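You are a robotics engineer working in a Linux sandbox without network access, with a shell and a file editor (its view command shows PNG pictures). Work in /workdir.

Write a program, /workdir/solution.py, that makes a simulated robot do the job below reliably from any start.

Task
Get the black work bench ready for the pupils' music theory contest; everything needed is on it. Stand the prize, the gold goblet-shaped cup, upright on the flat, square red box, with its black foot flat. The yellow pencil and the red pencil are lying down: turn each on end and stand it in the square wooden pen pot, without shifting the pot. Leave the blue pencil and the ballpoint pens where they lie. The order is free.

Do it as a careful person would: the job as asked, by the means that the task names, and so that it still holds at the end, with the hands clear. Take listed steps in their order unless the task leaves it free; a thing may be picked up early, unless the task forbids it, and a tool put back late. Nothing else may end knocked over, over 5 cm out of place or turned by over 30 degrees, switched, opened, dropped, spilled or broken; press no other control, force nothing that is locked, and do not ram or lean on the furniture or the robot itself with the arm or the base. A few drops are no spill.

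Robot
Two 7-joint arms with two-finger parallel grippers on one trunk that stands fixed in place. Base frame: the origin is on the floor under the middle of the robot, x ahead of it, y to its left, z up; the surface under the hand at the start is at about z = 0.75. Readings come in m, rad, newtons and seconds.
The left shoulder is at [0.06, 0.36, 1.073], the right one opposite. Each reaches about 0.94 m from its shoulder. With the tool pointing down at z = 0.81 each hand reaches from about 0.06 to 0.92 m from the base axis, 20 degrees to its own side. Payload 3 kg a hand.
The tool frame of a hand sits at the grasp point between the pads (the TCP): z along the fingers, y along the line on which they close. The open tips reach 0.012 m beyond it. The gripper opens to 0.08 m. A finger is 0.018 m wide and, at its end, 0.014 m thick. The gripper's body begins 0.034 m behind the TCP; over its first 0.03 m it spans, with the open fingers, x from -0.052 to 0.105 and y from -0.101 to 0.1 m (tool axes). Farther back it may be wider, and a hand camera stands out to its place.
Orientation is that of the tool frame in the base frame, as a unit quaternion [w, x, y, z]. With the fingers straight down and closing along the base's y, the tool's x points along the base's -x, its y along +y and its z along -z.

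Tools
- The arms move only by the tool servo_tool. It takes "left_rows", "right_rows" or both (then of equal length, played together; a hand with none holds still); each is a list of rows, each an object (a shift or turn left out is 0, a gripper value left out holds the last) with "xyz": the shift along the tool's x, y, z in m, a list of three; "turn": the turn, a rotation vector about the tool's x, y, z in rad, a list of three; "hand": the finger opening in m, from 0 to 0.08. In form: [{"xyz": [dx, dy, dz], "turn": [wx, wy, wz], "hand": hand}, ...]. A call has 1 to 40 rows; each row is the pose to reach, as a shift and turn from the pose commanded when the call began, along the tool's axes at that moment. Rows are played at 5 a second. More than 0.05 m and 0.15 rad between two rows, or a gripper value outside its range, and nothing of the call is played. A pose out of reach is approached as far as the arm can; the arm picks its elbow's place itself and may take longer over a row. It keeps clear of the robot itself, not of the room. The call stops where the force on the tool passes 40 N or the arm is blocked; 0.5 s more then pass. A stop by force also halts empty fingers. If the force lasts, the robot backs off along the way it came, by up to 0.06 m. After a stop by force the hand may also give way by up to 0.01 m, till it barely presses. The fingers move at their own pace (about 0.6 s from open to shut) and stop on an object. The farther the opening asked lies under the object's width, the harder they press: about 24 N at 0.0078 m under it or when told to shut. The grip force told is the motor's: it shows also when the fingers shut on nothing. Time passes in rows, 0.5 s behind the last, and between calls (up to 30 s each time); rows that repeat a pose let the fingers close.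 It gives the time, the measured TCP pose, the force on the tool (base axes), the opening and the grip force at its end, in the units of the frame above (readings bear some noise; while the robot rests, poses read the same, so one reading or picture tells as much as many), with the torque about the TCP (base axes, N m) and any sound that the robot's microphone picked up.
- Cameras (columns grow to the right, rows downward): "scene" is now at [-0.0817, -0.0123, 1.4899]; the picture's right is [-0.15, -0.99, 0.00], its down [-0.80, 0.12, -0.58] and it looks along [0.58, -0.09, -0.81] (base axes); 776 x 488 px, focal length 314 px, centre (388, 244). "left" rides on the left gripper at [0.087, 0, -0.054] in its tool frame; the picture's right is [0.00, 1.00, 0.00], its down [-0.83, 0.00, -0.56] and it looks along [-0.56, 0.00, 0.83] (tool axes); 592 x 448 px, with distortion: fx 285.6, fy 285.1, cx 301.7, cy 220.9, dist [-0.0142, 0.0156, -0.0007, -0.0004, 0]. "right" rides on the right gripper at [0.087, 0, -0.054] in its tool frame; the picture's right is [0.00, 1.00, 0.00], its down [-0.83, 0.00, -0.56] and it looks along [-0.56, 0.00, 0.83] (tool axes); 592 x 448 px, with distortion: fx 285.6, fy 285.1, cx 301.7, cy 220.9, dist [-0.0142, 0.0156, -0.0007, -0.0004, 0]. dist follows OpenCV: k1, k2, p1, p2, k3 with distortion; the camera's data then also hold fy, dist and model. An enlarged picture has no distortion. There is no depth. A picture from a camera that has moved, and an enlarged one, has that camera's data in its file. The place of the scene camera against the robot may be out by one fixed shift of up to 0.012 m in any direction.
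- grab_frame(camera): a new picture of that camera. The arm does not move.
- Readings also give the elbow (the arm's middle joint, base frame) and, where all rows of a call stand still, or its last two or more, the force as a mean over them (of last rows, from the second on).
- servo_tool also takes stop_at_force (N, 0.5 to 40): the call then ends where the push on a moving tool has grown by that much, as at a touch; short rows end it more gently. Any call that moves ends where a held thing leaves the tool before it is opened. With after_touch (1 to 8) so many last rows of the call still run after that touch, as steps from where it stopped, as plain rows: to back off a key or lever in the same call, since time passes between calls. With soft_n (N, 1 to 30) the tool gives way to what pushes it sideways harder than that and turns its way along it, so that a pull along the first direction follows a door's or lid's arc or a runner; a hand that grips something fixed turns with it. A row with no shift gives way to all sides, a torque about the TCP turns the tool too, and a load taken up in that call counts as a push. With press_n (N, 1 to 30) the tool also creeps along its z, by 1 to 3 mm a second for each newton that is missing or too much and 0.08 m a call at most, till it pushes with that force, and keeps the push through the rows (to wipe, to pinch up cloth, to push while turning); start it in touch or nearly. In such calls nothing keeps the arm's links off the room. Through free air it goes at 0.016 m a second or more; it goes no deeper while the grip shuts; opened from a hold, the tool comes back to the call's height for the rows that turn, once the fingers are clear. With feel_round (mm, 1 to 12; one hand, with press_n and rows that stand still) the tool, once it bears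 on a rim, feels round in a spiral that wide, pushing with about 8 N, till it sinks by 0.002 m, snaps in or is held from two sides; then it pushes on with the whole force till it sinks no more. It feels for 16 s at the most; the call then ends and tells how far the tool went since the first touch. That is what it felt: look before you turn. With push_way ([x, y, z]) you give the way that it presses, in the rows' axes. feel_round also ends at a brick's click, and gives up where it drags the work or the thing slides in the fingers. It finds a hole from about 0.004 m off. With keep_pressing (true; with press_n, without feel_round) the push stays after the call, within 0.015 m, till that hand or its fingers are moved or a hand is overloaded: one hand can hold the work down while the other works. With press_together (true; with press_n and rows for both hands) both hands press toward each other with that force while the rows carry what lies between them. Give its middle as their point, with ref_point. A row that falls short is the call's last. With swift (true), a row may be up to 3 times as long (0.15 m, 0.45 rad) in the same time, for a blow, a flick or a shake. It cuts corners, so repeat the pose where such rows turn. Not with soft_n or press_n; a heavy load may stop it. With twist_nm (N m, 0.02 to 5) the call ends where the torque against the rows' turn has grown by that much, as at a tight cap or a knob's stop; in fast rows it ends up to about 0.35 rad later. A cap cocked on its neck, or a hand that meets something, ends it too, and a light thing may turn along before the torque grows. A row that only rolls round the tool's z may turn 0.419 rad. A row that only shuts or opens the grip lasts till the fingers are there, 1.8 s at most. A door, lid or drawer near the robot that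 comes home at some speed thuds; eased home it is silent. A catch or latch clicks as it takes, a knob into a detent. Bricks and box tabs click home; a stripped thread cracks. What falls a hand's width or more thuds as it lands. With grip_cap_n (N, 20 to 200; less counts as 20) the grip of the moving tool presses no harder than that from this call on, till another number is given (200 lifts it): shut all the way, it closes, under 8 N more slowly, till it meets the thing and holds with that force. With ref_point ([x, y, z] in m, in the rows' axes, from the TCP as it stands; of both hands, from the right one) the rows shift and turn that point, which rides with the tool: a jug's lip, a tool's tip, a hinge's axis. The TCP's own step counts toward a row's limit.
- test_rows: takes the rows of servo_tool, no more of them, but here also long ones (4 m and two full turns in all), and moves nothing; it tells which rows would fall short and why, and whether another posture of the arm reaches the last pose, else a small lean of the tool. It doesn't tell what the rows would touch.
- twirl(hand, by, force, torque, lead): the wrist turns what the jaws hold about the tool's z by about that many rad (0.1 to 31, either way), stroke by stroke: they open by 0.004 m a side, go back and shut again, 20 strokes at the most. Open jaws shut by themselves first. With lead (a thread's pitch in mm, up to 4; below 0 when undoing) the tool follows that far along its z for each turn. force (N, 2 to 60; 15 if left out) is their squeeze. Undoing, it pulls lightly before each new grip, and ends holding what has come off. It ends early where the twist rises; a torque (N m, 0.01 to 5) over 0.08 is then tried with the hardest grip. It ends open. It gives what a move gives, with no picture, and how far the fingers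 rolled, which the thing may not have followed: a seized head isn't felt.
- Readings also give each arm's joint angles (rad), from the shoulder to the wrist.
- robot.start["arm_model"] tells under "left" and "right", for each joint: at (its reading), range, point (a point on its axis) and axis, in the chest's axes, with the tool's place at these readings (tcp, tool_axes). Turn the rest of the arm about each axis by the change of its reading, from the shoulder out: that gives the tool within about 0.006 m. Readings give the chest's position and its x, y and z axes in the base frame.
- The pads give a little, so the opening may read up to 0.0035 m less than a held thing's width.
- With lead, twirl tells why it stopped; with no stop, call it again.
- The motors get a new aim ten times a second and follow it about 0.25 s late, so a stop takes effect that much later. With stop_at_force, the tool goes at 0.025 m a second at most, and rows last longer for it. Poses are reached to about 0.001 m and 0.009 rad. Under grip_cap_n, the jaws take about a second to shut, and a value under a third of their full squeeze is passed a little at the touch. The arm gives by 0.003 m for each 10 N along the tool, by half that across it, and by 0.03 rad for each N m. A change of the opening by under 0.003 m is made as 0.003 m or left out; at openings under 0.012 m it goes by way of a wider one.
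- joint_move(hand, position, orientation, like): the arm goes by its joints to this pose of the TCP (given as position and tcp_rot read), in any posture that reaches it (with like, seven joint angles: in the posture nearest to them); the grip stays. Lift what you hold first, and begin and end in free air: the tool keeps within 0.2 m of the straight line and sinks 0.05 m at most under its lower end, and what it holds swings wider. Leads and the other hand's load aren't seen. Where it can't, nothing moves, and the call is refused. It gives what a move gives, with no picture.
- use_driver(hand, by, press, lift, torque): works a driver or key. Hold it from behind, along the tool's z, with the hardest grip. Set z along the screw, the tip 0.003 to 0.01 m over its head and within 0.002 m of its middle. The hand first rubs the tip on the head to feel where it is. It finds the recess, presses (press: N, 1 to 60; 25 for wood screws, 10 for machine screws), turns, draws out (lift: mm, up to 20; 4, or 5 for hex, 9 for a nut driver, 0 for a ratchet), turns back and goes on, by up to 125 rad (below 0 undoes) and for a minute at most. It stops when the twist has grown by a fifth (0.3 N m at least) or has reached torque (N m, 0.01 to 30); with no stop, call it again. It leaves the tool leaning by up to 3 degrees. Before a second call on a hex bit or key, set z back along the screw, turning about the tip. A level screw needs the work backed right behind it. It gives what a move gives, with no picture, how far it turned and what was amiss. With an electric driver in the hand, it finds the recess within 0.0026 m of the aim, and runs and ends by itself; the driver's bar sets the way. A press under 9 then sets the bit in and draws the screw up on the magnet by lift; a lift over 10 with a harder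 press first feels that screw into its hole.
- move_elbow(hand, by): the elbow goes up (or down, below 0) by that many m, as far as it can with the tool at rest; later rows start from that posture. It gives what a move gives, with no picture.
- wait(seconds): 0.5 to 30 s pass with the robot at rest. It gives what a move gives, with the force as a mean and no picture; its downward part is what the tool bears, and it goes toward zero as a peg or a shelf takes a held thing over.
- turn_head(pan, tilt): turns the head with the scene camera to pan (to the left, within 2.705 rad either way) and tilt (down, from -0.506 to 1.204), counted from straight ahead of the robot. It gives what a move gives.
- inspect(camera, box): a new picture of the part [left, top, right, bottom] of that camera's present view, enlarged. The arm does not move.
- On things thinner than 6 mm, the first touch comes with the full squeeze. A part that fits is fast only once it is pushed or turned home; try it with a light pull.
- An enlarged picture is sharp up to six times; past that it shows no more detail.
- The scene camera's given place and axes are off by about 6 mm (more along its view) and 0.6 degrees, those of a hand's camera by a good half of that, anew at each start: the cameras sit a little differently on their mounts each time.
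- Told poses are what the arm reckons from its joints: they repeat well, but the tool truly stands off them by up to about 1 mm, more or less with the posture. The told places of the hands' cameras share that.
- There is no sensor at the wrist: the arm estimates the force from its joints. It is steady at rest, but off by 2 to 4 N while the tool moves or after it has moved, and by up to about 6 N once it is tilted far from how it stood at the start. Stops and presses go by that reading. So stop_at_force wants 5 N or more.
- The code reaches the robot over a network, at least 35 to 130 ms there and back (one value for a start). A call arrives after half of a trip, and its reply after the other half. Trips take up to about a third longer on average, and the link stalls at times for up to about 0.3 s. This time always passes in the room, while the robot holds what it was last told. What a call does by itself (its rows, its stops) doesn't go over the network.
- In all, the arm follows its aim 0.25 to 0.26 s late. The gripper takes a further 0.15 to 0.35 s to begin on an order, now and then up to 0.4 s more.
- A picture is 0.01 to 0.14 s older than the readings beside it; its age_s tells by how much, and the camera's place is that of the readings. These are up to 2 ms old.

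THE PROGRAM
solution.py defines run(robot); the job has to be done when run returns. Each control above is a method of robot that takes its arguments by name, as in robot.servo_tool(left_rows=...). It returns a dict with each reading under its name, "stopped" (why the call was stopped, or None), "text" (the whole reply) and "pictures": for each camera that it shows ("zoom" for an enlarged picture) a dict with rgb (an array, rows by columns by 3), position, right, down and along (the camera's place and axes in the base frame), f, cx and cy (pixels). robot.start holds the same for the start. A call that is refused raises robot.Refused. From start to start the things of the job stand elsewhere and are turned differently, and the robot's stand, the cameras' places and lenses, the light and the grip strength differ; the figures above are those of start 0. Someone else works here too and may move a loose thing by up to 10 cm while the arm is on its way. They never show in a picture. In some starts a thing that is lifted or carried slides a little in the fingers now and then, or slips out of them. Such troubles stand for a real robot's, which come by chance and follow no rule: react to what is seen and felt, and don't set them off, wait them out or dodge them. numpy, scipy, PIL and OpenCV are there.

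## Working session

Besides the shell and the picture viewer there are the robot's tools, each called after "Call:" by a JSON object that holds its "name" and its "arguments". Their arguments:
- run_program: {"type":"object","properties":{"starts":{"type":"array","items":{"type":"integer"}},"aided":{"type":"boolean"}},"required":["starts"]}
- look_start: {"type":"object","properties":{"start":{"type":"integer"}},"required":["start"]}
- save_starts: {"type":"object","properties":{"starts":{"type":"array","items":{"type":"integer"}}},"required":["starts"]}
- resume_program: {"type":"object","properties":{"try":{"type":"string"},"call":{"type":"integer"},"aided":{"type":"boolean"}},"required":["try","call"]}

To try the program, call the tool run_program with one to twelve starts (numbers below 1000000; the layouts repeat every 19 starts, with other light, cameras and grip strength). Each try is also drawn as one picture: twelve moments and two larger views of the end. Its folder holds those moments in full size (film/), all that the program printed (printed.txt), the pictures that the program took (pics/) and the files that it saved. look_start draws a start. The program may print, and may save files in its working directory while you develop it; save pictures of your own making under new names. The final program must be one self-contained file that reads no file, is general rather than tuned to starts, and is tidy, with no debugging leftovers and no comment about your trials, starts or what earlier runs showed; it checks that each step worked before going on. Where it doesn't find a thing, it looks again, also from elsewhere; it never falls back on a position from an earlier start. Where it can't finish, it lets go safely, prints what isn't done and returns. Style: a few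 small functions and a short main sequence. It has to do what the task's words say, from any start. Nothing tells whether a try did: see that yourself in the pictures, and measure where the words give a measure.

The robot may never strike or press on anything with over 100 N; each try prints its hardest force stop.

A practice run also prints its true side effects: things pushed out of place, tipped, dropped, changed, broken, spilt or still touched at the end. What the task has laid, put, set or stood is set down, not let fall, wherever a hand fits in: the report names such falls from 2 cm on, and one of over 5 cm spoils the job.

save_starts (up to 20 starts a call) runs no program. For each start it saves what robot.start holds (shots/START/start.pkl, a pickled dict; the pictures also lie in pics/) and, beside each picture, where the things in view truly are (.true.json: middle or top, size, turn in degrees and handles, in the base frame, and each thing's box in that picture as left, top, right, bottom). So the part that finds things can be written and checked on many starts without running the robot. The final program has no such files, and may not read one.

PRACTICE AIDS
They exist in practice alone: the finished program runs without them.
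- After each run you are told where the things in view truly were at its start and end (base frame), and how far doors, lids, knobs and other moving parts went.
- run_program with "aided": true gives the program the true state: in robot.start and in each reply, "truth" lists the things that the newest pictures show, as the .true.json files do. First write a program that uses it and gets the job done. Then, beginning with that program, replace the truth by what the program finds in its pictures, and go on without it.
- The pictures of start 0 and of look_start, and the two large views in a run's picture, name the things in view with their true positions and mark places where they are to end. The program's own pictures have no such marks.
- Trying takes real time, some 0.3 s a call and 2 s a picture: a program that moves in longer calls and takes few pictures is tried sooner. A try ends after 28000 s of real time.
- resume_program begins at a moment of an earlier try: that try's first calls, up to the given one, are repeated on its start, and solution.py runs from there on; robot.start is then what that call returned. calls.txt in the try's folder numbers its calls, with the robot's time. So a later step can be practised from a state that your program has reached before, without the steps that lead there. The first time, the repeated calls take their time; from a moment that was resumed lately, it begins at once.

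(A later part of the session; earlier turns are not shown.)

```bash
cd /workdir && sed -n 1,520p solution.py
```

```text
"""Stand the gold cup on the red box, and the yellow and the red pencil in the pen pot.

A hand's pose is (x, y, z, yaw, tilt, roll), angles in degrees: at 0, 0, 0 the fingers point down and
close along y; a tilt above 0 swings the hand's camera down. The pot and the box are given as bodies,
(x, y, z, rotation vector); the cup and the pencils by their two ends, the upper one first.
"""
from contextlib import suppress
from functools import cache
from itertools import combinations, product

import cv2
import numpy as np
from scipy.optimize import least_squares, minimize
from scipy.spatial.transform import Rotation as Rot

UP = np.array([0.0, 0.0, 1.0])
BENCH, ABOVE_ALL, EASY_REACH = 0.75, 1.02, 0.84
FOREARM = np.array([0.4, 0.4, 1.25])  # about where the left one begins, with the hand down at the bench
LOW = 0.032  # things up to this height hinder a grasp, but do not lift it
CUP_H, CUP_R, FOOT_W, FOOT_R = 0.2, 0.036, 0.066, 0.044
BOX_H, BOX_HALF = 0.035, 0.045
POT_H, POT_HALF, POT_WALL = 0.09, 0.0425, 0.005
PENCIL_W, PAINT, CONE = 0.007, 0.14, 0.02  # a pencil's width, its painted length and its bare tip
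OPEN, PENCIL_LOOSE, PENCIL_OPENING, PENCIL_RELEASE = 0.08, 0.012, 0.02, 0.036
PENCIL_FOOT, PENCIL_SLOPE = 0.026, 0.05  # along each side of the pot, from its middle
THINGS = {"pot": "the pen pot", "box": "the red box", "cup": "the cup",
          "yellow": "the yellow pencil", "red": "the red pencil"}
ATTEMPTS = 10

# hue range in degrees, saturation range, and the chroma from which a pixel counts in full
COLOURS = {"red": ((-14, 11), (0.3, 0.95), 0.2), "yellow": ((37, 72), (0.3, 0.95), 0.25),
           "gold": ((18, 54), (0.55, 1.2), 0.05), "wood": ((13, 34), (0.3, 0.8), 0.02)}

# poses of the left hand, mirrored for the right one; the last is out of the other hand's way
VIEWPOINTS = np.array([[0.52, 0.15, 1.13, 0, 5, 0], [0.68, 0.16, 1.1, -80, -30, 0],
                       [0.76, 0.14, 1.12, -165, -30, 0], [0.66, 0.36, 1.13, -90, 5, 0]])
PARKED = [-1.2, 0.5, 1.4, 1.75, -0.4, 1.3, -1.3]  # either arm's joint angles at the last viewpoint, elbow out


class Retry(Exception):
    """A step did not work out."""


class Cramped(Retry):
    """A hand cannot get at a thing where it is."""


def require(condition, problem, kind=Retry):
    if not condition:
        raise kind(problem)


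def best_first(costs_and_options):
    return [option for _, option in sorted(costs_and_options, key=lambda pair: pair[0])]


# ---------------------------------------------------------------- geometry

def unit(v):
    return v / (np.linalg.norm(v, axis=-1, keepdims=True) + 1e-12)


def distance(a, b):
    return np.linalg.norm(a - b, axis=-1)


def alike(pose, other, gap, angle):
    return distance(pose[:3], other[:3]) < gap and distance(pose[3:], other[3:]) < angle


def heading(way):
    return np.degrees(np.arctan2(way[1], way[0]))


def lean(ends):
    """How many degrees a long thing is off upright."""
    return np.degrees(np.arccos(np.clip(unit(ends[0] - ends[1])[2], -1, 1)))


def lattice(low, high, step):
    """Points that fill a cuboid."""
    ticks = [np.linspace(a, b, int((b - a) / step + 1.5)) for a, b in zip(low, high)]
    return np.stack(np.meshgrid(*ticks), -1).reshape(-1, len(low))


def block(half, low, high, step):
    return lattice((-half, -half, low), (half, half, high), step)


def rings(*radii_and_heights):
    turns = np.linspace(0, 2 * np.pi, 32, endpoint=False)
    return np.array([(r * np.cos(a), r * np.sin(a), z) for r, z in radii_and_heights for a in turns])


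def placed(points, body):
    return Rot.from_rotvec(body[3:]).apply(points) + body[:3]


def body_along(ends):
    """The body at the first end whose z axis points away from the second."""
    return np.r_[ends[0], Rot.align_vectors([ends[0] - ends[1]], [UP])[0].as_rotvec()]


def attitude(pose):
    return Rot.from_euler("ZXY", [pose[3], pose[5], 180 - pose[4]], degrees=True)


def in_base(points, pose):
    return attitude(pose).apply(points) + pose[:3]


def in_hand(points, pose):
    return attitude(pose).inv().apply(points - pose[:3])


def raised(pose, by):
    return pose + [0, 0, by, 0, 0, 0]


@cache
def hand_shape(opening):
    """Fingers, body, rear box, camera and wrist, as points in the tool's axes."""
    finger = lattice((-0.009, opening / 2, -0.034), (0.009, opening / 2 + 0.014, 0.012), 0.004)
    return np.vstack([finger, finger * [1, -1, 1], lattice((-0.022, -0.102, -0.1), (0.022, 0.102, -0.034), 0.008),
                      lattice((-0.052, -0.02, -0.085), (-0.03, 0.02, -0.05), 0.008),
                      lattice((0.07, -0.016, -0.075), (0.105, 0.016, -0.042), 0.008), block(0.042, -0.2, -0.1, 0.014)])


@cache
def wrist_shape():
    """The drum of the last joint but one, with x toward the forearm."""
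    return rings(*product([0.052], np.arange(-0.13, 0.06, 0.008)))[:, [0, 2, 1]] + [0.088, 0, -0.207]


def solid(name, thing):
    """Points that fill a thing."""
    if name == "box":
        return placed(block(BOX_HALF, 0, BOX_H, 0.003), thing)
    if name == "pot":
        points = block(POT_HALF, 0, POT_H, 0.0025)
        return placed(points[np.abs(points[:, :2]).max(1) > POT_HALF - POT_WALL - 0.001], thing)
    points = block(FOOT_R, -CUP_H, 0, 0.004) if name == "cup" else block(0.002, -PAINT - CONE, CONE, 0.002)
    return placed(points[np.hypot(points[:, 0], points[:, 1]) <= FOOT_R], body_along(thing))


class Relief:
    """The height of whatever stands on the bench, on a grid."""
    CELL, CORNER, SHAPE = 0.002, np.array([0.1, -0.8]), (550, 800)

    def __init__(self, points):
        self.heights = {0: np.zeros(self.SHAPE, np.float32)}
        np.maximum.at(self.heights[0], self.cells(points), points[:, 2])

    def cells(self, points):
        cells = np.rint((points[:, :2] - self.CORNER) / self.CELL).astype(int)
        return tuple(np.clip(cells, 0, np.array(self.SHAPE) - 1).T)

    def under(self, points, margin):
        """The height of what stands below each point, with a margin all round it."""
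        if margin not in self.heights:
            disc = cv2.getStructuringElement(cv2.MORPH_ELLIPSE, (2 * round(margin / self.CELL) + 1,) * 2)
            self.heights[margin] = cv2.dilate(self.heights[0], disc)
        return self.heights[margin][self.cells(points)] + margin

    def overlap(self, points):
        return np.sum(points[:, 2] < self.under(points, 0))

    def room(self, points):
        """The widest margin with which points can come straight down to where they are."""
        margins = 0.02, 0.012, 0.008, 0.004, 0.002
        return next((margin for margin in margins if all(points[:, 2] > self.under(points, margin))), 0)


# ---------------------------------------------------------------- pictures and their calibration

def band(x, low, high, soft):
    return np.clip(np.minimum(x - low, high - x) / soft + 0.5, 0, 1)


def colour_maps(picture):
    """How much each pixel of the white-balanced picture looks like each thing."""
    rgb = cv2.GaussianBlur(picture.astype(np.float32) / 255, (0, 0), 0.7)
    greys = rgb[(rgb.max(2) > 0.08) & (rgb.max(2) < 0.5) & (rgb.min(2) > 0.65 * rgb.max(2))]
    if len(greys) > 500:
        rgb /= np.median(greys / greys.mean(1, keepdims=True), 0)
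    hue, sat, val = cv2.split(cv2.cvtColor(rgb, cv2.COLOR_RGB2HSV))
    maps = {name: band((hue + 180) % 360 - 180, *hues, 5) * band(sat, *sats, 0.12) * np.minimum(sat * val / chroma, 1)
            for name, (hues, sats, chroma) in COLOURS.items()}
    return dict(maps, grey=rgb.mean(2), warm=(rgb[..., 0] - rgb[..., 2]) / (rgb[..., 0] + rgb[..., 2] + 0.15),
                clutter=np.maximum(sat * val / 0.15, (val - np.median(val)) / 0.35))


class View:
    """An undistorted picture with its camera's pose."""

    def __init__(self, camera, picture, error):
        self.camera, self.maps = camera, colour_maps(picture["rgb"])
        self.f, self.centre = picture["f"], np.array([picture["cx"], picture["cy"]]) - 0.5
        self.told = np.array(picture["position"]), np.array([picture[k] for k in ("right", "down", "along")])
        self.correct(error)

    def correct(self, error):
        """Allow for a mounting error: a shift and a turn in the camera's own axes."""
        self.origin = self.told[0] + error[:3] @ self.told[1]
        self.axes = Rot.from_rotvec(error[3:]).as_matrix() @ self.told[1]

    def project(self, points):
        local = (points - self.origin) @ self.axes.T
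        return local[..., :2] / np.maximum(local[..., 2:], 1e-3) * self.f + self.centre

    def rays(self, pixels):
        return unit((pixels - self.centre) / self.f @ self.axes[:2] + self.axes[2])

    def at_height(self, pixels, z):
        rays = self.rays(pixels)
        return self.origin + rays * ((z - self.origin[2]) / rays[:, 2])[..., None]

    def read(self, name, pixels):
        """Values of a map at pixels; NaN outside the picture."""
        rows = pixels.astype(np.float32).reshape(-1, pixels.shape[-2], 2)
        return cv2.remap(self.maps[name], rows, None, cv2.INTER_LINEAR, borderValue=np.nan).reshape(pixels.shape[:-1])

    def sample(self, name, points):
        return self.read(name, self.project(points))


def bench_grid(step, height):
    x, y = np.meshgrid(np.arange(0.25, 1.05, step), np.arange(-0.62, 0.5, step))
    return np.dstack([x, y, np.full_like(x, BENCH + height)])


def cluttered(views, plane):
    """Where most views show something else than bare bench."""
    votes = np.array([view.sample("clutter", plane) for view in views])
    return (votes > 0.5).sum(0) > 0.68 * np.isfinite(votes).sum(0)


def from_above(view, plane):
    """The fine detail of a picture laid on a plane, and where the picture covers the plane."""
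    top = view.sample("grey", plane)
    covered, top = np.uint8(np.isfinite(top)), cv2.GaussianBlur(np.nan_to_num(top), (0, 0), 1.0)
    detail = top - cv2.GaussianBlur(top, (0, 0), 8)
    detail /= np.sqrt(cv2.GaussianBlur(detail ** 2, (0, 0), 12)) + 0.02
    return np.uint8(np.clip(128 + 50 * detail, 0, 255)), cv2.erode(covered, np.ones((21, 21)))


def matches(views, step):
    """For each pair of views, the pixels that show the same details, and which of them are bare bench."""
    plane = bench_grid(step, 0.008)
    bare = cv2.dilate(np.uint8(cluttered(views, plane)), np.ones((round(0.041 / step),) * 2)) == 0
    for (a, top_a, cover_a), (b, top_b, cover_b) in combinations([(v, *from_above(v, plane)) for v in views], 2):
        here = cv2.goodFeaturesToTrack(top_a, 300, 0.03, 8, mask=cover_a & cover_b, blockSize=7)
        if here is None:
            continue
        there, _, error = cv2.calcOpticalFlowPyrLK(top_a, top_b, here, None, winSize=(17, 17), maxLevel=2)
        back = cv2.calcOpticalFlowPyrLK(top_b, top_a, there, None, winSize=(17, 17), maxLevel=2)[0]
        good = (distance(back, here)[:, 0] < 0.3) & (error[:, 0] < 16)
        points = [plane[0, 0] + step * cells[good, 0] @ np.eye(2, 3) for cells in (here, there)]
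        yield a, a.project(points[0]), b, b.project(points[1]), bare.T[tuple(here[good, 0].astype(int).T)]


def match_errors(a, pixels_a, b, pixels_b, bare):
    """How far the rays of matched pixels miss each other; for bare bench also on the bench's plane."""
    gaps = unit(np.cross(a.rays(pixels_a), b.rays(pixels_b))) @ (b.origin - a.origin)
    return np.r_[gaps, (a.at_height(pixels_a, BENCH) - b.at_height(pixels_b, BENCH))[bare, :2].ravel()]


def calibrate(views):
    """The mounting error of each camera: the one that makes the rays of coarse, then of fine details meet."""
    cameras, usual = sorted({view.camera for view in views}), np.array([0.004, 0.004, 0.008, 0.008, 0.008, 0.008])

    def misfit(x, pairs, scale):
        for view in views:
            view.correct(x.reshape(-1, 6)[cameras.index(view.camera)] * usual)
        errors = np.concatenate([match_errors(*pair) for pair in pairs]) / scale
        return np.r_[np.sign(errors) * np.sqrt(np.log1p(errors ** 2)), x]

    x = np.zeros(6 * len(cameras))
    for step, scale in ((0.003, 0.003), (0.001, 0.0006)):
        x = least_squares(misfit, x, args=[list(matches(views, step)), scale], ftol=1e-5).x
    return dict(zip(cameras, x.reshape(-1, 6) * usual))


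# ---------------------------------------------------------------- finding things

# a body's colour and its convex parts, each with the weight of its outline
LOOKS = {"pot": ("wood", [(block(POT_HALF, 0, POT_H, 0.07), 1)]),
         "box": ("red", [(block(BOX_HALF, 0, BOX_H, 0.07), 1)]),
         "cup": ("gold", [(rings((CUP_R, 0), (0.0305, -0.078), (0.006, -0.1)), 0.7),
                          (rings((0.0055, -0.1), (0.0055, -0.155)), 0.15),
                          (rings((0.0055, -0.155), (0.02, -0.165)), 0.15)])}
# which of a body's six numbers a fit may change, and how readily
SLIDING, TURNING, FREE = np.array([[1, 1, 0, 0, 0, 0], [1, 1, 0, 0, 0, 20], [1, 1, 1, 15, 15, 0]])


def climb(score, x, steps):
    """The parameters near x with the best score; those whose step is 0 stay as they are."""
    moves = np.diag(steps)[np.nonzero(steps)]
    options = {"initial_simplex": np.eye(len(moves) + 1, len(moves), -1), "xatol": 0.05, "fatol": 2e-3}
    best = minimize(lambda k: -score(x + k @ moves), np.zeros(len(moves)), method="Nelder-Mead", options=options)
    return x + best.x @ moves


def contrast(corners, view, colour, reach):
    """How much more of a colour lies within reach inside a convex outline than outside it."""
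    hull = cv2.convexHull(view.project(corners).astype(np.float32))[:, 0].astype(float)
    hull = np.vstack([hull, hull[:1]])
    length = np.r_[0, np.cumsum(distance(hull[1:], hull[:-1]))]
    edge = np.column_stack([np.interp(np.linspace(0, length[-1], 121), length, hull[:, k]) for k in (0, 1)])
    along = np.diff(edge, axis=0)
    out = unit(along[:, ::-1] * [1, -1]) * max(1.5, reach * view.f / distance(corners[0], view.origin))
    values = view.read(colour, edge[:-1] + along / 2 + np.linspace(-1, 1, 6)[:, None, None] * out)
    return np.nansum(values[:3].mean(0) - values[3:].mean(0)) / 120


def outline_fits(parts, body, views, colour, reach):
    parts = [(placed(corners, body), weight) for corners, weight in parts]
    return np.array([sum(weight * contrast(part, view, colour, reach) for part, weight in parts) for view in views])


def refine(parts, body, freedom, views, colour, reach):
    """Fit a body's outline to the views, the near ones above all."""
    weights = np.array([0.4 / distance(view.origin, body[:3]) for view in views])
    return climb(lambda b: weights @ outline_fits(parts, b, views, colour, reach), body, freedom * reach)


def polish(name, body, freedom, views):
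    """The exact pose of a body that is roughly known, and how well each view shows it."""
    colour, parts = LOOKS[name]
    for channel, reach in ((colour, 0.008), ("warm", 0.004), ("warm", 0.002)):
        body = refine(parts, body, freedom, views, channel, reach)
    return body, outline_fits(parts, body, views, colour, 0.008)


def search(name, views, postures, freedom, near=None):
    """Like polish, from a search in each (height, rotation) over the whole bench or near a place."""
    colour, (main, *_), guesses = *LOOKS[name], []
    inside = np.random.default_rng(0).dirichlet(np.full(len(main[0]), 2 / len(main[0])), 30) @ main[0]
    for height, rotation in postures:
        spots = bench_grid(0.012, height).reshape(-1, 3)
        spots = spots if near is None else spots[distance(spots[:, :2], near[:2]) < 0.13]
        points = spots[:, None] + Rot.from_rotvec(rotation).apply(inside)
        samples = np.hstack([view.sample(colour, points) for view in views])
        cover = np.nansum(samples, 1) / (np.isfinite(samples).sum(1) + len(inside))
        for _ in range(3):
            spot = spots[cover.argmax()]
            cover[distance(spots, spot) < 0.06] = -1
            guesses.append(np.r_[spot, rotation])
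        guesses += [] if near is None else [np.r_[near[:2], spot[2], rotation]]

    def fit(body):
        return np.sort(outline_fits([main], body, views, colour, 0.02))[-3:].sum()

    guesses = sorted(guesses, key=fit)[-5 if near is None else -2:]
    best = max((refine([main], body, freedom, views, colour, 0.015) for body in guesses), key=fit)
    return polish(name, best, freedom, views)


def shown(fits, views=2):
    """Whether one view shows a thing clearly, and so many at least in part."""
    return max(fits) > 0.35 and sorted(fits)[-views] > 0.15


def find_square(name, views, last):
    """The pot or the box, near where it was last seen or else anywhere.

    A slight change of place counts by half, and not at all where a single view shows it."""
    if last is not None:
        body, fits = search(name, views, [(0, last[3:]), (0, last[3:] + 0.8 * UP)], TURNING, near=last)
        body[5] -= np.pi / 2 * round((body[5] - last[5]) / (np.pi / 2))
        if alike(body, last, 0.008, 0.2) and shown(1.4 * fits, views=1):
            return (body + last) / 2 if shown(fits) else last
        if shown(fits, views=1):
            return body
    body, fits = search(name, views, [(0, 0 * UP), (0, 0.8 * UP)], TURNING)
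    return body if shown(fits) else None


def find_cup(views, last, held):
    """The middles of the cup's rim and of its sole, whether it stands, lies or is held."""
    def ends(body):
        return placed(np.outer([0, -CUP_H], UP), body)

    if held:
        body, fits = polish("cup", body_along(last), FREE, views)
        return ends(body) if shown(1.5 * fits) else None
    upright = [(CUP_H + level, 0 * UP) for level in (0, BOX_H)]
    if last is not None:
        as_before = (upright, SLIDING) if lean(last) < 10 else ([(last[0, 2] - BENCH, body_along(last)[3:])], FREE)
        body, fits = search("cup", views, *as_before, near=last[0])
        if fits.mean() > 0.24:
            return ends(body)
    fallen = [(height, angle * np.array([np.cos(way), np.sin(way), 0]))
              for height, angle in ((0.036, 1.55), (0.15, 0.85)) for way in np.arange(8) * np.pi / 4]
    body, fits = search("cup", views, upright, SLIDING)
    other, other_fits = search("cup", views, fallen + upright, FREE)
    if np.linalg.norm(fits) < 0.8 * np.linalg.norm(other_fits) and ends(other)[:, 2].min() > BENCH - 0.01:
        body, fits = other, other_fits
    return ends(body) if shown(1.2 * fits) else None


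def stripe(ends, view, colour, held):
    """How much of each segment (..., 2, 3) is a stripe of a colour, with a bonus where that ends with it.

    The end that may be hidden counts less: the upper one in a hand, the lower one in the pot."""
    axis, ticks = np.diff(ends, axis=-2), np.r_[-0.04, -0.02, -0.007, 0.007, 0.02, 0.04]
    points = ends[..., :1, :] + np.r_[np.linspace(0.02, 0.98, 30), ticks, 1 - ticks][:, None] * axis
    side = unit(np.cross(axis, points - view.origin))
    left, *on, right = (view.sample(colour, points + d * side) for d in (-0.008, -0.003, 0, 0.003, 0.008))
    values = np.mean(on, 0) - np.maximum(left, right)
    steps = values[..., 30:].reshape(*values.shape[:-1], 2, 6) @ np.sign(ticks) / 3
    weights = 0.12 + 0.08 * unit(axis)[..., 2] * ([1, -1] if held else [-1, 1])
    return np.nansum(values[..., :30], -1) / 30 + np.nansum(weights * steps, -1)


def slender_patches(view, colour):
    """The pixels at both ends of the longest slender patches of a colour."""
    patches = []
    for outline in cv2.findContours(np.uint8(view.maps[colour] > 0.4), cv2.RETR_EXTERNAL, cv2.CHAIN_APPROX_NONE)[0]:
        middle = outline[:, 0].mean(0)
        axes = np.linalg.svd(outline[:, 0] - middle, full_matrices=False)[2]
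        spread = (outline[:, 0] - middle) @ axes.T
        if np.ptp(spread[:, 0]) > max(12, 2.5 * np.ptp(spread[:, -1])):
            patches.append(middle + np.outer([spread[:, 0].min(), spread[:, 0].max()], axes[0]))
    return sorted(patches, key=lambda ends: -distance(*ends))[:5]


def find_pencil(colour, views, last, held):
    """Both ends of a pencil's paint, whether it lies, stands or is held."""
    def fit(ends):
        low = ends[..., 2].min(-1) - BENCH
        sunk, afloat = np.maximum(0, -low), 0 if held else np.clip(low - 0.03, 0, 0.06)
        return sum(stripe(ends, view, colour, held) for view in views) - 50 * sunk - 2 * len(views) * afloat

    def whole(ends):
        return ends.mean(0) + np.outer([-PAINT / 2, PAINT / 2], unit(ends[1] - ends[0]))

    def slid(ends):
        options = ends + np.linspace(-0.6, 0.6, 57)[:, None, None] * (ends[1] - ends[0])
        return options[fit(options).argmax()]

    def settled(ends):
        return whole(climb(lambda x: fit(whole(x.reshape(2, 3))), ends.ravel(), [0.003] * 6).reshape(2, 3))

    heights, guesses = lattice([BENCH] * 2, [ABOVE_ALL] * 2, 0.006), [] if last is None else [slid(settled(last))]
    for view, patch in ((view, patch) for view in views for patch in slender_patches(view, colour)):
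        pieces = view.at_height(patch, heights)
        pieces = pieces[distance(pieces[:, 0], pieces[:, 1]) < PAINT + CONE]
        guesses += [slid(whole(pieces[fit(pieces).argmax()]))] if len(pieces) else []
    if guesses:
        ends = settled(slid(settled(max(guesses, key=fit))))
        if shown([1.5 * stripe(ends, view, colour, held) for view in views]):
            return np.maximum(ends[np.argsort(-ends[:, 2])], [-np.inf, -np.inf, BENCH + 0.0035])
    return None


def find(name, views, last=None, held=False):
    """A thing's place in these views, or None."""
    if name == "cup":
        return find_cup(views, last, held)
    return find_square(name, views, last) if name in LOOKS else find_pencil(name, views, last, held)


# ---------------------------------------------------------------- the robot

class Arm:
    """One arm. Its moves raise Retry where they end otherwise than asked."""

    def __init__(self, robot, side):
        self.robot, self.side, self.reading = robot, side, robot.start
        self.sign = 1 if side == "left" else -1
        self.load = self.load_ends = self.picked_at = None

    def read(self, name):
        return np.array(self.reading[f"{self.side}_{name}"])

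    def pose_of(self, position, rotation):
        """A pose, with its yaw within the range of this wrist."""
        yaw, roll, pitch = rotation.as_euler("ZXY", degrees=True)
        return np.r_[position, (yaw + 180 + 50 * self.sign) % 360 - 180 - 50 * self.sign, -pitch % 360 - 180, roll]

    @property
    def pose(self):
        return self.pose_of(self.read("position"), Rot.from_quat(np.roll(self.read("tcp_rot"), -1)))

    def viewpoint(self, number):
        return VIEWPOINTS[number] * [1, self.sign, 1, self.sign, 1, 1]

    def rows(self, poses):
        """Poses as rows, counted from where the hand is."""
        here, back = self.pose[:3], attitude(self.pose).inv()
        return {f"{self.side}_rows": [{"xyz": back.apply(pose[:3] - here).tolist(),
                                       "turn": (back * attitude(pose)).as_rotvec().tolist()} for pose in poses]}

    def reaches(self, *poses):
        """Whether the arm could go through these poses from where it is, short of the ends of its yaw range."""
        if any(abs(pose[3] + 50 * self.sign) > 165 for pose in poses):
            return False
        legs = [np.linspace(a, b, 5)[1:] for a, b in zip((self.pose, *poses), poses)]
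        try:
            return "fall short" not in self.robot.test_rows(**self.rows(np.vstack(legs)))["text"]
        except self.robot.Refused:
            return False

    def play(self, poses, **options):
        """Play poses as rows, and tell why they were stopped, if they were."""
        for first in range(0, len(poses), 40):
            try:
                self.reading = self.robot.servo_tool(**self.rows(poses[first:first + 40]), **options)
            except self.robot.Refused as refusal:
                raise Retry(refusal)
            if self.reading["stopped"]:
                return self.reading["stopped"]
        require(distance(self.pose[:3], poses[-1, :3]) < 0.006, f"the {self.side} hand fell short")
        return None

    def move(self, *poses, pace=1.0):
        """Move through poses, starting and ending gently."""
        path = np.vstack([self.pose, *poses])
        legs = np.maximum(distance(path[1:, :3], path[:-1, :3]) / 0.03, distance(path[1:, 3:], path[:-1, 3:]) / 7)
```

```bash
cd /workdir && sed -n 521,1025p solution.py
```

```text
        if legs.sum() > 0.04:
            marks, count = np.r_[0, np.cumsum(legs)], int(legs.sum() / pace) + 3
            steps = np.cumsum([min(k + 1, count - k, 3) for k in range(count)])
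            ticks = steps / steps[-1] * marks[-1]
            stopped = self.play(np.column_stack([np.interp(ticks, marks, part) for part in path.T]))
            require(not stopped, stopped)

    def creep(self, goal, step):
        """Go to a pose, ever more slowly, and tell whether something was in the way; a touch has to be felt twice."""
        for _ in range(6):
            start = self.pose
            to_go = np.linspace(1, 0, int(distance(start[:3], goal[:3]) / step) + 4)[1:] ** 1.6
            stopped = self.play(goal + np.outer(to_go, start - goal), stop_at_force=7)
            require(not stopped or "force on the tool" in stopped, stopped)
            if not stopped or distance(self.pose[:3], start[:3]) < 0.002:
                break
        return bool(stopped)

    def descend(self, goal):
        self.creep(goal, 0.005)
        require(distance(self.pose[:3], goal[:3]) < 0.004, f"something is in the way of the {self.side} hand", Cramped)

    def touch_down(self, depth):
        return self.creep(raised(self.pose, -depth), 0.0015)

    def shape(self):
        """The hand with what it holds, as points in the tool's axes."""
        hand = hand_shape(float(self.read("grip_width")))
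        return np.vstack([hand, solid(self.load, self.load_ends)]) if self.load else hand

    def bulk(self, pose, opening):
        """The empty hand at a pose, with the wrist, which stands out toward the forearm and bulges to its right."""
        toward = heading(in_hand(FOREARM * [1, self.sign, 1], pose))
        wrist = Rot.from_rotvec(toward * UP, degrees=True).apply(wrist_shape())
        return in_base(np.vstack([hand_shape(opening), wrist]), pose)

    def route(self, goal, floor):
        """The straight way to a pose or above it, raised wherever a part would be below floor(points)."""
        shape, start = self.shape(), self.pose
        steps = max(distance(start[:3], goal[:3]) / 0.01, distance(start[3:], goal[3:]) / 4)
        path = np.linspace(start, goal, int(steps) + 2)
        for pose in path:
            points = in_base(shape, pose)
            pose[2] += max(0, (floor(points) - points[:, 2]).max())
        ticks = np.arange(len(path))
        path[:, 2] = (path[:, 2] - 0.01 * np.maximum(0, np.abs(ticks - ticks[:, None]) - 1)).max(1)
        return path

    def travel(self, goal):
        """Up, across above everything, and down."""
        self.move(*self.route(goal, lambda points: ABOVE_ALL), goal)

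    def carry(self, goal, relief, extra=0.0):
        """Lift, then go to a pose or above it, clear of all that stands on the way; with the cup, low and slowly."""
        margin, pace = (0.012 + extra, 0.6) if self.load == "cup" else (0.03 + extra, 1.0)
        path = self.route(goal, lambda points: np.maximum(relief.under(points, margin), BENCH + margin))
        for part in (path[:1], path[1:]):
            self.move(*part, pace=pace)

    def fingers(self, opening):
        self.reading = self.robot.servo_tool(**{f"{self.side}_rows": [{"hand": opening}] * 2})
        self.load = None

    def grasp(self, name, ends, width):
        opening = max(0.0, width - 0.011)
        self.fingers(opening)
        self.widths = opening + 0.003, width + 0.004
        self.load, self.load_ends, self.picked_at = name, in_hand(ends, self.pose), self.pose
        require(self.holding, f"the {self.side} hand got no good hold", Cramped)

    @property
    def holding(self):
        return self.load and self.widths[0] < self.read("grip_width") < self.widths[1]

    def release(self):
        """Let go; of a pencil in two steps, so that it tips gently against its support and its foot stays put."""
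        for opening in [OPEN] if self.load == "cup" else [PENCIL_LOOSE, PENCIL_RELEASE]:
            self.fingers(opening)

    def withdraw(self):
        self.move(np.r_[in_base(-0.06 * UP, self.pose), self.pose[3:]], pace=0.45)

    def put_back(self, relief):
        """Set down whatever is still held where it came from."""
        if self.holding:
            with suppress(Retry):
                self.carry(self.picked_at, relief, extra=0.028)
            with suppress(Retry):
                self.creep(np.r_[self.pose[:2], self.picked_at[2] - 0.002, self.pose[3:]], 0.004)
        if self.load:
            self.release()

    def park(self):
        """Rise, and go out of the way, in a posture far from the joints' limits."""
        goal = self.viewpoint(-1)
        with suppress(Retry):
            self.travel(np.r_[self.pose[:2], max(self.pose[2], 1.12), self.pose[3:]])
        with suppress(self.robot.Refused):
            self.reading = self.robot.joint_move(hand=self.side, position=goal[:3].tolist(), like=PARKED,
                                                 orientation=np.roll(attitude(goal).as_quat(), 1).tolist())
        with suppress(Retry):
            self.travel(goal)


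class Rig:
    """Both arms, the three cameras, and where the things were last seen."""

    def __init__(self, robot):
        self.robot, self.left, self.right = robot, Arm(robot, "left"), Arm(robot, "right")
        self.errors = dict.fromkeys(("scene", "left", "right"), np.zeros(6))
        self.places, self.clutter, self.tried, self.attempts = {}, None, [], dict.fromkeys(THINGS, 0)
        robot.turn_head(pan=0.0, tilt=0.8)

    def view(self, camera):
        """A new, enlarged picture: all that a hand's camera sees, or the scene camera's part with the bench."""
        first = self.robot.start["pictures"][camera]
        box = [0, 0, *first["rgb"].shape[1::-1]]
        if camera == "scene":
            box = np.int_([first["cx"], first["cy"]] * 2 + first["f"] * np.array([-0.6, -0.42, 0.6, 0.33])).tolist()
        return View(camera, self.robot.inspect(camera=camera, box=box)["pictures"]["zoom"], self.errors[camera])

    def place(self, name):
        require(name in self.places, f"{THINGS[name]} is not in view")
        return self.places[name]

    def penalty(self, pose):
        """The cost of trying a pose like those that have not helped."""
        return 8 * sum(alike(pose[:4], other[:4], 0.01, 20) for other in self.tried)

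    def look(self, *names, held=None, also=()):
        """Find these things anew without moving, and also some others if they are in view."""
        views = [self.view(camera) for camera in self.errors]
        for name in (*names, *also):
            found = find(name, views, self.places.get(name), name == held)
            require(found is not None or name in also, f"{THINGS[name]} is not in view")
            if found is not None:
                self.places[name] = found

    def look_at_load(self, arm, target):
        """See how the load sits in the hand, and where its target is."""
        self.places[arm.load] = expected = in_base(arm.load_ends, arm.pose)
        self.look(arm.load, target, held=arm.load)
        ends = nearest_first(self.places[arm.load], expected[0])
        require(distance(ends[0], arm.pose[:3]) < 0.06, f"{THINGS[arm.load]} is not in the hand")
        arm.load_ends = in_hand(ends, arm.pose)

    def take_stock(self, views):
        found = {name: find(name, views, self.places.get(name)) for name in THINGS}
        self.places = {name: place for name, place in found.items() if place is not None}

    def map_clutter(self, views):
        """Note where anything else lies about: that counts as 3 cm high, or as 1 cm where it is as thin as a pencil."""
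        plane, self.clutter = bench_grid(Relief.CELL, 0.004), np.empty((0, 3))
        unknown = self.relief().under(plane.reshape(-1, 3), 0.006) < BENCH
        mask = cluttered(views, plane) & unknown.reshape(plane.shape[:2])
        plane[..., 2] = BENCH + 0.01 + 0.02 * cv2.dilate(cv2.erode(np.uint8(mask), np.ones((7, 7))), np.ones((13, 13)))
        self.clutter = plane[mask]

    def relief(self, but=None, over=-1.0):
        """The relief of everything but one thing, as far as it is over some height."""
        points = np.vstack([self.clutter] + [solid(name, place) for name, place in self.places.items() if name != but])
        return Relief(points[points[:, 2] > BENCH + over])

    def overview(self):
        """Find everything anew, with the hands out of the way."""
        self.left.park()
        self.right.park()
        self.take_stock([self.view(camera) for camera in self.errors])

    def survey(self):
        """Look from many sides, and calibrate the cameras on these pictures."""
        views = []
        self.left.park()
        self.right.park()
        for arm in (self.left, self.right):
            for number in range(len(VIEWPOINTS) - 1):
                with suppress(Retry):
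                    arm.travel(arm.viewpoint(number))
                views.append(self.view(arm.side))
            arm.park()
            views.append(self.view(arm.side))
        views.append(self.view("scene"))
        self.errors.update(calibrate(views))
        self.take_stock(views)
        self.map_clutter(views)

    def line_up(self, arm, target, plan, height):
        """Bring the load to a height above the pose that plan() gives, till a new look at it and its target agrees."""
        goal = plan()
        for _ in range(5):
            arm.carry(raised(goal, height), self.relief(but=arm.load))
            self.look_at_load(arm, target)
            goal, before = plan(), goal
            if alike(goal, before, 0.01, 6):
                arm.move(raised(goal, height))
                return goal
        raise Retry("the looks do not agree")


# ---------------------------------------------------------------- grasping and placing

def nearest_first(ends, point):
    return ends[np.argsort(distance(ends, point))]


def grasp_along(arm, ends, inset, slant, side):
    """The pose that takes a long thing some way from its first end, slanting out over that end.

    With side 1 the hand's camera is toward that end, with -1 toward the other."""
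    way = unit(ends[1] - ends[0])
    return arm.pose_of(ends[0] + inset * way, attitude([0, 0, 0, heading(side * way), side * slant, 0]))


def bringing(arm, pose, ends, place, way, swing=0):
    """The pose that puts the second of a load's ends (in the tool's axes) at a place, and the first a given way."""
    ends, turn = in_base(ends, pose), Rot.from_rotvec(UP * swing, degrees=True)
    turn = Rot.align_vectors([way], [turn.apply(unit(ends[0] - ends[1]))])[0] * turn
    return arm.pose_of(place + turn.apply(pose[:3] - ends[1]), turn * attitude(pose))


# ---------------------------------------------------------------- the cup

def cup_stands(rig, name):
    cup = rig.place(name)
    return lean(cup) < 5 and distance(cup[1], rig.place("box")[:3] + BOX_H * UP) < 0.015


def on_box(rig, arm, pose, ends):
    return bringing(arm, pose, ends, rig.place("box")[:3] + BOX_H * UP, UP)


def take_cup(rig, arm, planned, width=2 * CUP_R):
    """Grasp the cup as planned, following it where new looks show it elsewhere."""
    def grasp():
        rim, sole = rig.place("cup")
        pose = bringing(arm, planned, ends, sole, rim - sole)
        require(distance(pose[3:], planned[3:]) < 10, "the planned grasp no longer fits the cup")
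        return pose

    ends = in_hand(rig.place("cup"), planned)
    arm.fingers(OPEN)
    arm.travel(raised(planned, 0.075))
    rig.look("cup")
    arm.carry(raised(grasp(), 0.075), rig.relief(but="cup"))
    arm.descend(grasp())
    rig.look("cup", also=["box", "pot"])
    require(distance(grasp()[:3], arm.pose[:3]) < 0.008, "the cup is not between the fingers")
    arm.grasp("cup", rig.place("cup"), width)


def swing_up(arm, pose, cup):
    """The poses that turn a fallen cup upright about its sole."""
    ways = np.linspace(unit(cup[0] - cup[1]), UP, 7)
    return [bringing(arm, pose, in_hand(cup, pose), cup[1] + 0.006 * UP, way) for way in ways]


def grasp_on_fallen(rig, arm, cup, bowl):
    """A grasp on a fallen cup's foot, or one on its bowl that can stand it on the box; None if there is none."""
    inset, angles = (0.012, (45, 60, 75)) if bowl else (CUP_H - 0.017, [90])
    tall = rig.relief(but="cup", over=LOW)
    for side, angle in product((-1, 1), angles):
        pose = raised(grasp_along(arm, cup, inset, lean(cup) - angle, side), 0.006)
        then = [*swing_up(arm, pose, cup), on_box(rig, arm, pose, in_hand(cup, pose))] if bowl else []
        room = min(tall.room(arm.bulk(step, OPEN)) for step in (pose, *then))
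        if room >= 0.004 and arm.reaches(raised(pose, 0.25), pose, *then):
            return pose
    return None


def free_cup(rig, arm):
    """Take a fallen cup by its foot, and lay it down nearby where its bowl can be grasped."""
    cup, relief = rig.place("cup"), rig.relief(but="cup")
    way, grasp = unit((cup[0] - cup[1]) * [1, 1, 0]), grasp_on_fallen(rig, arm, cup, bowl=False)
    require(grasp is not None, "no grasp on the fallen cup has room and is in reach")
    for shift in sorted(lattice((0, -0.2), (0.2, 0.2), 0.02), key=np.linalg.norm):
        laid = np.r_[cup[1, :2] + shift, BENCH + FOOT_W / 2] + np.outer([CUP_H, 0], way)
        if relief.room(solid("cup", laid)) >= 0.008 and grasp_on_fallen(rig, arm, laid, bowl=True) is not None:
            take_cup(rig, arm, grasp, FOOT_W)
            arm.picked_at = bringing(arm, arm.pose, arm.load_ends, laid[1], way)
            arm.put_back(relief)
            return


def right_cup(rig, arm):
    """Take a fallen cup by its bowl, and turn it upright."""
    grasp = grasp_on_fallen(rig, arm, rig.place("cup"), bowl=True)
    if grasp is None:
        free_cup(rig, arm)
        raise Cramped("no grasp on the fallen cup's bowl had room and was in reach")
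    take_cup(rig, arm, grasp)
    arm.move(*swing_up(arm, arm.pose, rig.place("cup")), pace=0.5)
    arm.picked_at = raised(arm.pose, BENCH - in_base(arm.load_ends, arm.pose)[1, 2])


def fetch_cup(rig, arm):
    """Take the standing cup's bowl from above, carry it low, and lift it beside the box."""
    take_cup(rig, arm, np.r_[rig.place("cup")[0] - 0.024 * UP, 0, 0, 0])
    *way, rise = (on_box(rig, arm, arm.pose, arm.load_ends) - arm.pose)[:3]
    beside_box = arm.pose + np.r_[np.multiply(way, max(0, 1 - 0.125 / np.hypot(*way))), rise + 0.017, 0, 0, 0]
    arm.carry(raised(beside_box, -BOX_H), rig.relief(but="cup"))
    arm.move(beside_box, pace=0.5)


def place_cup(rig, name):
    """Bring the cup over the box, line its foot up, and set it down by touch."""
    arm = rig.right if rig.right.reaches(np.r_[rig.place(name)[0, :2], ABOVE_ALL, 0, 0, 0]) else rig.left
    (fetch_cup if lean(rig.place(name)) < 10 else right_cup)(rig, arm)
    rig.look_at_load(arm, "box")
    goal = rig.line_up(arm, "box", lambda: on_box(rig, arm, arm.pose, arm.load_ends), 0.017)
    require(arm.touch_down(0.027) and abs(arm.pose[2] - goal[2]) < 0.009, "the cup did not come down on the box")
    arm.release()
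    arm.withdraw()


# ---------------------------------------------------------------- the pencils

def pencil_stands(rig, name):
    """Whether a pencil is in the pot and steep; one that keeps sliding may at last lean across it."""
    (top, foot), pot = rig.place(name), rig.place("pot")
    if lean(rig.place(name)) > (21 if rig.attempts[name] < 7 else 55) or foot[2] > BENCH + 0.05:
        return False
    at_rim = foot + (top - foot) * (BENCH + 0.8 * POT_H - foot[2]) / (top[2] - foot[2])
    return np.abs(Rot.from_rotvec(-pot[3:]).apply(at_rim - pot[:3])[:2]).max() < POT_HALF - 0.002


def lies_flat(pencil):
    return pencil[0, 2] < BENCH + 0.025


def corners_of_pot(rig, arm, pose, ends, relief):
    """Poses that stand a held pencil in a free corner of the pot, leaning into it a little; the best first."""
    options, pot, hand, pencil = [], rig.place("pot"), hand_shape(PENCIL_RELEASE), solid("pencil", ends)
    for corner, yaw in product(range(4), range(-210, 111, 15)):
        out = Rot.from_rotvec(pot[3:] + corner * np.pi / 2 * UP).apply([1, 1, 0])
        foot = pot[:3] + PENCIL_FOOT * out + POT_WALL * UP
        goal = bringing(arm, pose, ends, foot, UP + PENCIL_SLOPE * out, yaw - pose[3])
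        fingers = attitude(goal).apply(UP)
        awkward = np.hypot(*fingers[:2]) * abs(heading(fingers) + 75)
        shaft = in_base(pencil, goal)
        if awkward < 50 and fingers[2] < -0.05 and relief.room(shaft[shaft[:, 2] > BENCH + POT_H / 2]):
            room, swing = relief.room(in_base(hand, goal)), abs(yaw - pose[3])
            there = distance(goal[:2], pose[:2]) < 0.015 and swing < 7
            cost = awkward / 8 + swing / 60 + rig.penalty(np.r_[foot, 0]) - out[0] - 600 * room - 6 * there
            if room >= 0.004:
                options.append((cost, goal))
    return best_first(options)


def grasp_on_pencil(arm, relief, ends, *style):
    """A grasp along a pencil, kept above the relief and above what the pencil lies on."""
    pose = grasp_along(arm, ends, *style)
    hand = in_base(np.vstack([hand_shape(0), hand_shape(PENCIL_OPENING)]), pose)
    bed = pose[2] - 0.0035 if lean(ends) > 70 and pose[2] > BENCH + 0.009 else BENCH
    return raised(pose, max(0, (np.maximum(relief.under(hand, 0.002) + 1e-4, bed) - hand[:, 2]).max()))


def pencil_grasps(rig, arm, pencil, relief, tall):
    """The grasps that have room and let the hand stand a pencil up, as (cost, (ends, inset, slant, side))."""
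    insets, slants = (0.012, 0.004, 0.026, 0.04), (15, 24, 8, -10, -35, 35, 45)
    for ends, *style in product((pencil, pencil[::-1]), insets, slants, (1, -1)):
        pose, (inset, slant, _) = grasp_on_pencil(arm, tall, ends, *style), style
        angle, hand = lean(ends) - slant, arm.bulk(pose, PENCIL_OPENING)
        in_pads = np.abs(in_hand(ends[0] + inset * unit(ends[1] - ends[0]), pose) - 0.002 * UP).max() < 0.009
        room = in_pads and tall.room(hand)
        if room and angle < 85 and lean(ends) < 100 and (inset + CONE) * np.cos(np.radians(angle)) < 0.028:
            strain = 30 * pose[0] + 300 * max(0, pose[0] - EASY_REACH) + abs(pose[3]) / 50
            yield (abs(angle - 75) / 5 + 150 * abs(inset - 0.012) + strain + rig.penalty(pose)
                   - 12 * np.tanh(relief.room(hand) / 0.003) - 500 * min(room, 0.012)), (ends, *style)


def choose_grasp(rig, arm, name):
    """The best grasp from which the arm also reaches the pot; one that may graze a low thing only if nudges fail."""
    relief, tall = rig.relief(but=name), rig.relief(but=name, over=LOW)
    may_graze = rig.attempts[name] > 4 or not lies_flat(rig.place(name))
    for ends, *style in best_first(pencil_grasps(rig, arm, rig.place(name), relief, tall)):
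        pose = grasp_on_pencil(arm, tall, ends, *style)
        way = [raised(pose, 0.25), pose]
        if (may_graze or relief.room(arm.bulk(pose, PENCIL_OPENING))) and arm.reaches(*way):
            goals = corners_of_pot(rig, arm, pose, in_hand(ends, pose), relief)
            for goal in {round(goal[3] / 15): goal for goal in goals}.values():
                if arm.reaches(*way, raised(pose, 0.05), raised(goal, 0.12), goal):
                    return ends, style
    raise Cramped(f"no grasp on {THINGS[name]} has room and is in reach")


def take_pencil(rig, arm, name):
    """Grasp a pencil near one end, looking again on the way down."""
    ends, style = choose_grasp(rig, arm, name)
    grasp = grasp_on_pencil(arm, rig.relief(but=name, over=LOW), ends, *style)
    rig.tried.append(grasp)
    arm.fingers(PENCIL_OPENING)
    arm.travel(raised(grasp, 0.14))
    for height in (0.04, 0):
        rig.look(name, also=["pot"])
        ends = nearest_first(rig.place(name), ends[0])
        grasp, before = grasp_on_pencil(arm, rig.relief(but=name, over=LOW), ends, *style), grasp
        require(alike(grasp, before, 0.015, 15), f"the planned grasp no longer fits {THINGS[name]}")
        arm.move(np.r_[grasp[:2], arm.pose[2], grasp[3:]])
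        arm.descend(raised(grasp, height))
    arm.grasp(name, ends, PENCIL_W)
    rig.tried.pop()


def strokes(arm, pencil):
    """Ways to push a lying pencil with the shut fingers: aslant at an end, or sideways with their lower edge.

    Each is the hand's poses and the places through which the pencil goes."""
    half, spots = (pencil[1] - pencil[0]) * [0.5, 0.5, 0], np.linspace(-1, 1, 30)[:, None]
    along, shaft, lengths = unit(half), pencil.mean(0) + spots * half, (0.012, 0.024, 0.042)
    styles = [*product((0, -0.9, 0.9), (22, -22), [0]), *product((-1.07, 1.07), [0], (-90, 90))]
    for (spot, tilt, turn), across, length in product(styles, np.outer([1, -1], np.cross(along, UP)), lengths):
        way, run_up, gap = (across, 0.0055, 0.0035) if tilt else (unit(across - np.sign(spot) * along), 0.035, 0.01)
        rotation = attitude([0, 0, 0, heading(-way if tilt > 0 else way) + turn, tilt, 0])
        contact = np.r_[(pencil.mean(0) + spot * half)[:2], BENCH + 0.002]
        pose = arm.pose_of(contact - rotation.apply([0.009 * np.sign(tilt), 0, 0.012]), rotation)
        poses = pose + np.outer(np.linspace(-run_up, length - gap, 8), np.r_[way, 0, 0, 0])
        shift = (way @ along) * along + (way @ across) * across * (1 + 1.5 * spot * spots) / (1 + 1.5 * spot ** 2)
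        yield poses, np.linspace(shaft, shaft + length * shift, 10)


def nudge_pencil(rig, arm, name):
    """Push a pencil to where it is best to grasp, without sweeping it or the hand into anything."""
    relief, tall, hand, options = rig.relief(but=name), rig.relief(but=name, over=LOW), hand_shape(0), []
    for poses, sweep in strokes(arm, rig.place(name)):
        hits = np.array([relief.under(shaft, 0.004) > BENCH for shaft in sweep])
        upper = hand[hand[:, 2] < (-0.03 if abs(poses[0, 4]) > 1 else 1)]
        if not np.any(hits & ~hits[0] & (distance(sweep, sweep[0]) > 0.008)) and all(
                tall.room(arm.bulk(pose, 0)) and relief.room(in_base(upper, pose)) for pose in poses):
            costs = [cost for cost, _ in pencil_grasps(rig, arm, sweep[-1, [0, -1]], relief, tall)]
            graze = relief.overlap(in_base(hand, poses[0]))
            options.append((min(costs, default=50) + graze / 10 + rig.penalty(poses[0]), poses))
    for start, *_, end in best_first(options):
        if arm.reaches(raised(start, 0.1), start, end):
            rig.tried.append(start)
            arm.fingers(0.0)
            arm.carry(start, rig.relief())
            arm.creep(start, 0.003)
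            require(arm.pose[2] < start[2] + 0.006, f"the fingers cannot get beside {THINGS[name]}")
            arm.creep(arm.pose + end - start, 0.003)
            return


def stand_pencil(rig, name):
    """Turn a pencil on end and lower it to the pot's floor, while the other hand's camera watches."""
    def in_pot():
        for goal in corners_of_pot(rig, arm, arm.pose, arm.load_ends, rig.relief(but=name)):
            if arm.reaches(raised(arm.pose, 0.05), raised(goal, 0.12), goal):
                return goal
        raise Retry(f"the hand has no room to stand {THINGS[name]} in the pot")

    arm, (x, y) = rig.left, rig.place("pot")[:2]
    rig.right.travel(np.array([x + 0.08, min(y, *rig.place(name)[:, 1]) - 0.24, 1.14, 90, 0, 0]))
    try:
        take_pencil(rig, arm, name)
    except Cramped:
        if lies_flat(rig.place(name)):
            arm.fingers(PENCIL_OPENING)
            arm.park()
            rig.look(name, also=["pot"])
            nudge_pencil(rig, arm, name)
        raise
    goal = rig.line_up(arm, "pot", in_pot, POT_H + CONE + 0.008)
    arm.descend(raised(goal, CONE + 0.008))
    require(arm.touch_down(CONE + 0.03) and arm.holding, f"{THINGS[name]} did not reach the pot's floor")
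    rig.tried.append(np.r_[in_base(arm.load_ends, goal)[1], 0])
    arm.release()
    arm.withdraw()


# ---------------------------------------------------------------- the job

JOBS = {"cup": (place_cup, cup_stands), "red": (stand_pencil, pencil_stands), "yellow": (stand_pencil, pencil_stands)}


def is_done(rig, name):
    try:
        return JOBS[name][1](rig, name)
    except Retry:
        return False


def attempt(rig, name):
    """Do one job and check it; after any trouble, empty the hands and look at everything anew."""
    done = [other for other in JOBS if is_done(rig, other)] + [name]
    rig.attempts[name] += 1
    try:
        JOBS[name][0](rig, name)
        rig.overview()
        for other in done:
            require(is_done(rig, other), f"{THINGS[other]} is not seen in its place")
    except Retry as problem:
        print(f"While placing {THINGS[name]}: {problem}")
        for arm in (rig.left, rig.right):
            arm.put_back(rig.relief(but=arm.load))
        rig.survey()


def run(robot):
    """Survey the bench, and take the jobs in turn until each is seen to be done or has had its attempts."""
    rig = Rig(robot)
    rig.survey()
    while todo := [name for name in JOBS if rig.attempts[name] < ATTEMPTS and not is_done(rig, name)]:
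        attempt(rig, min(todo, key=lambda name: rig.attempts[name] // 3))
    undone = [THINGS[name] for name in JOBS if not is_done(rig, name)]
    print("Not in place: " + ", ".join(undone) if undone else "All in place.")
```

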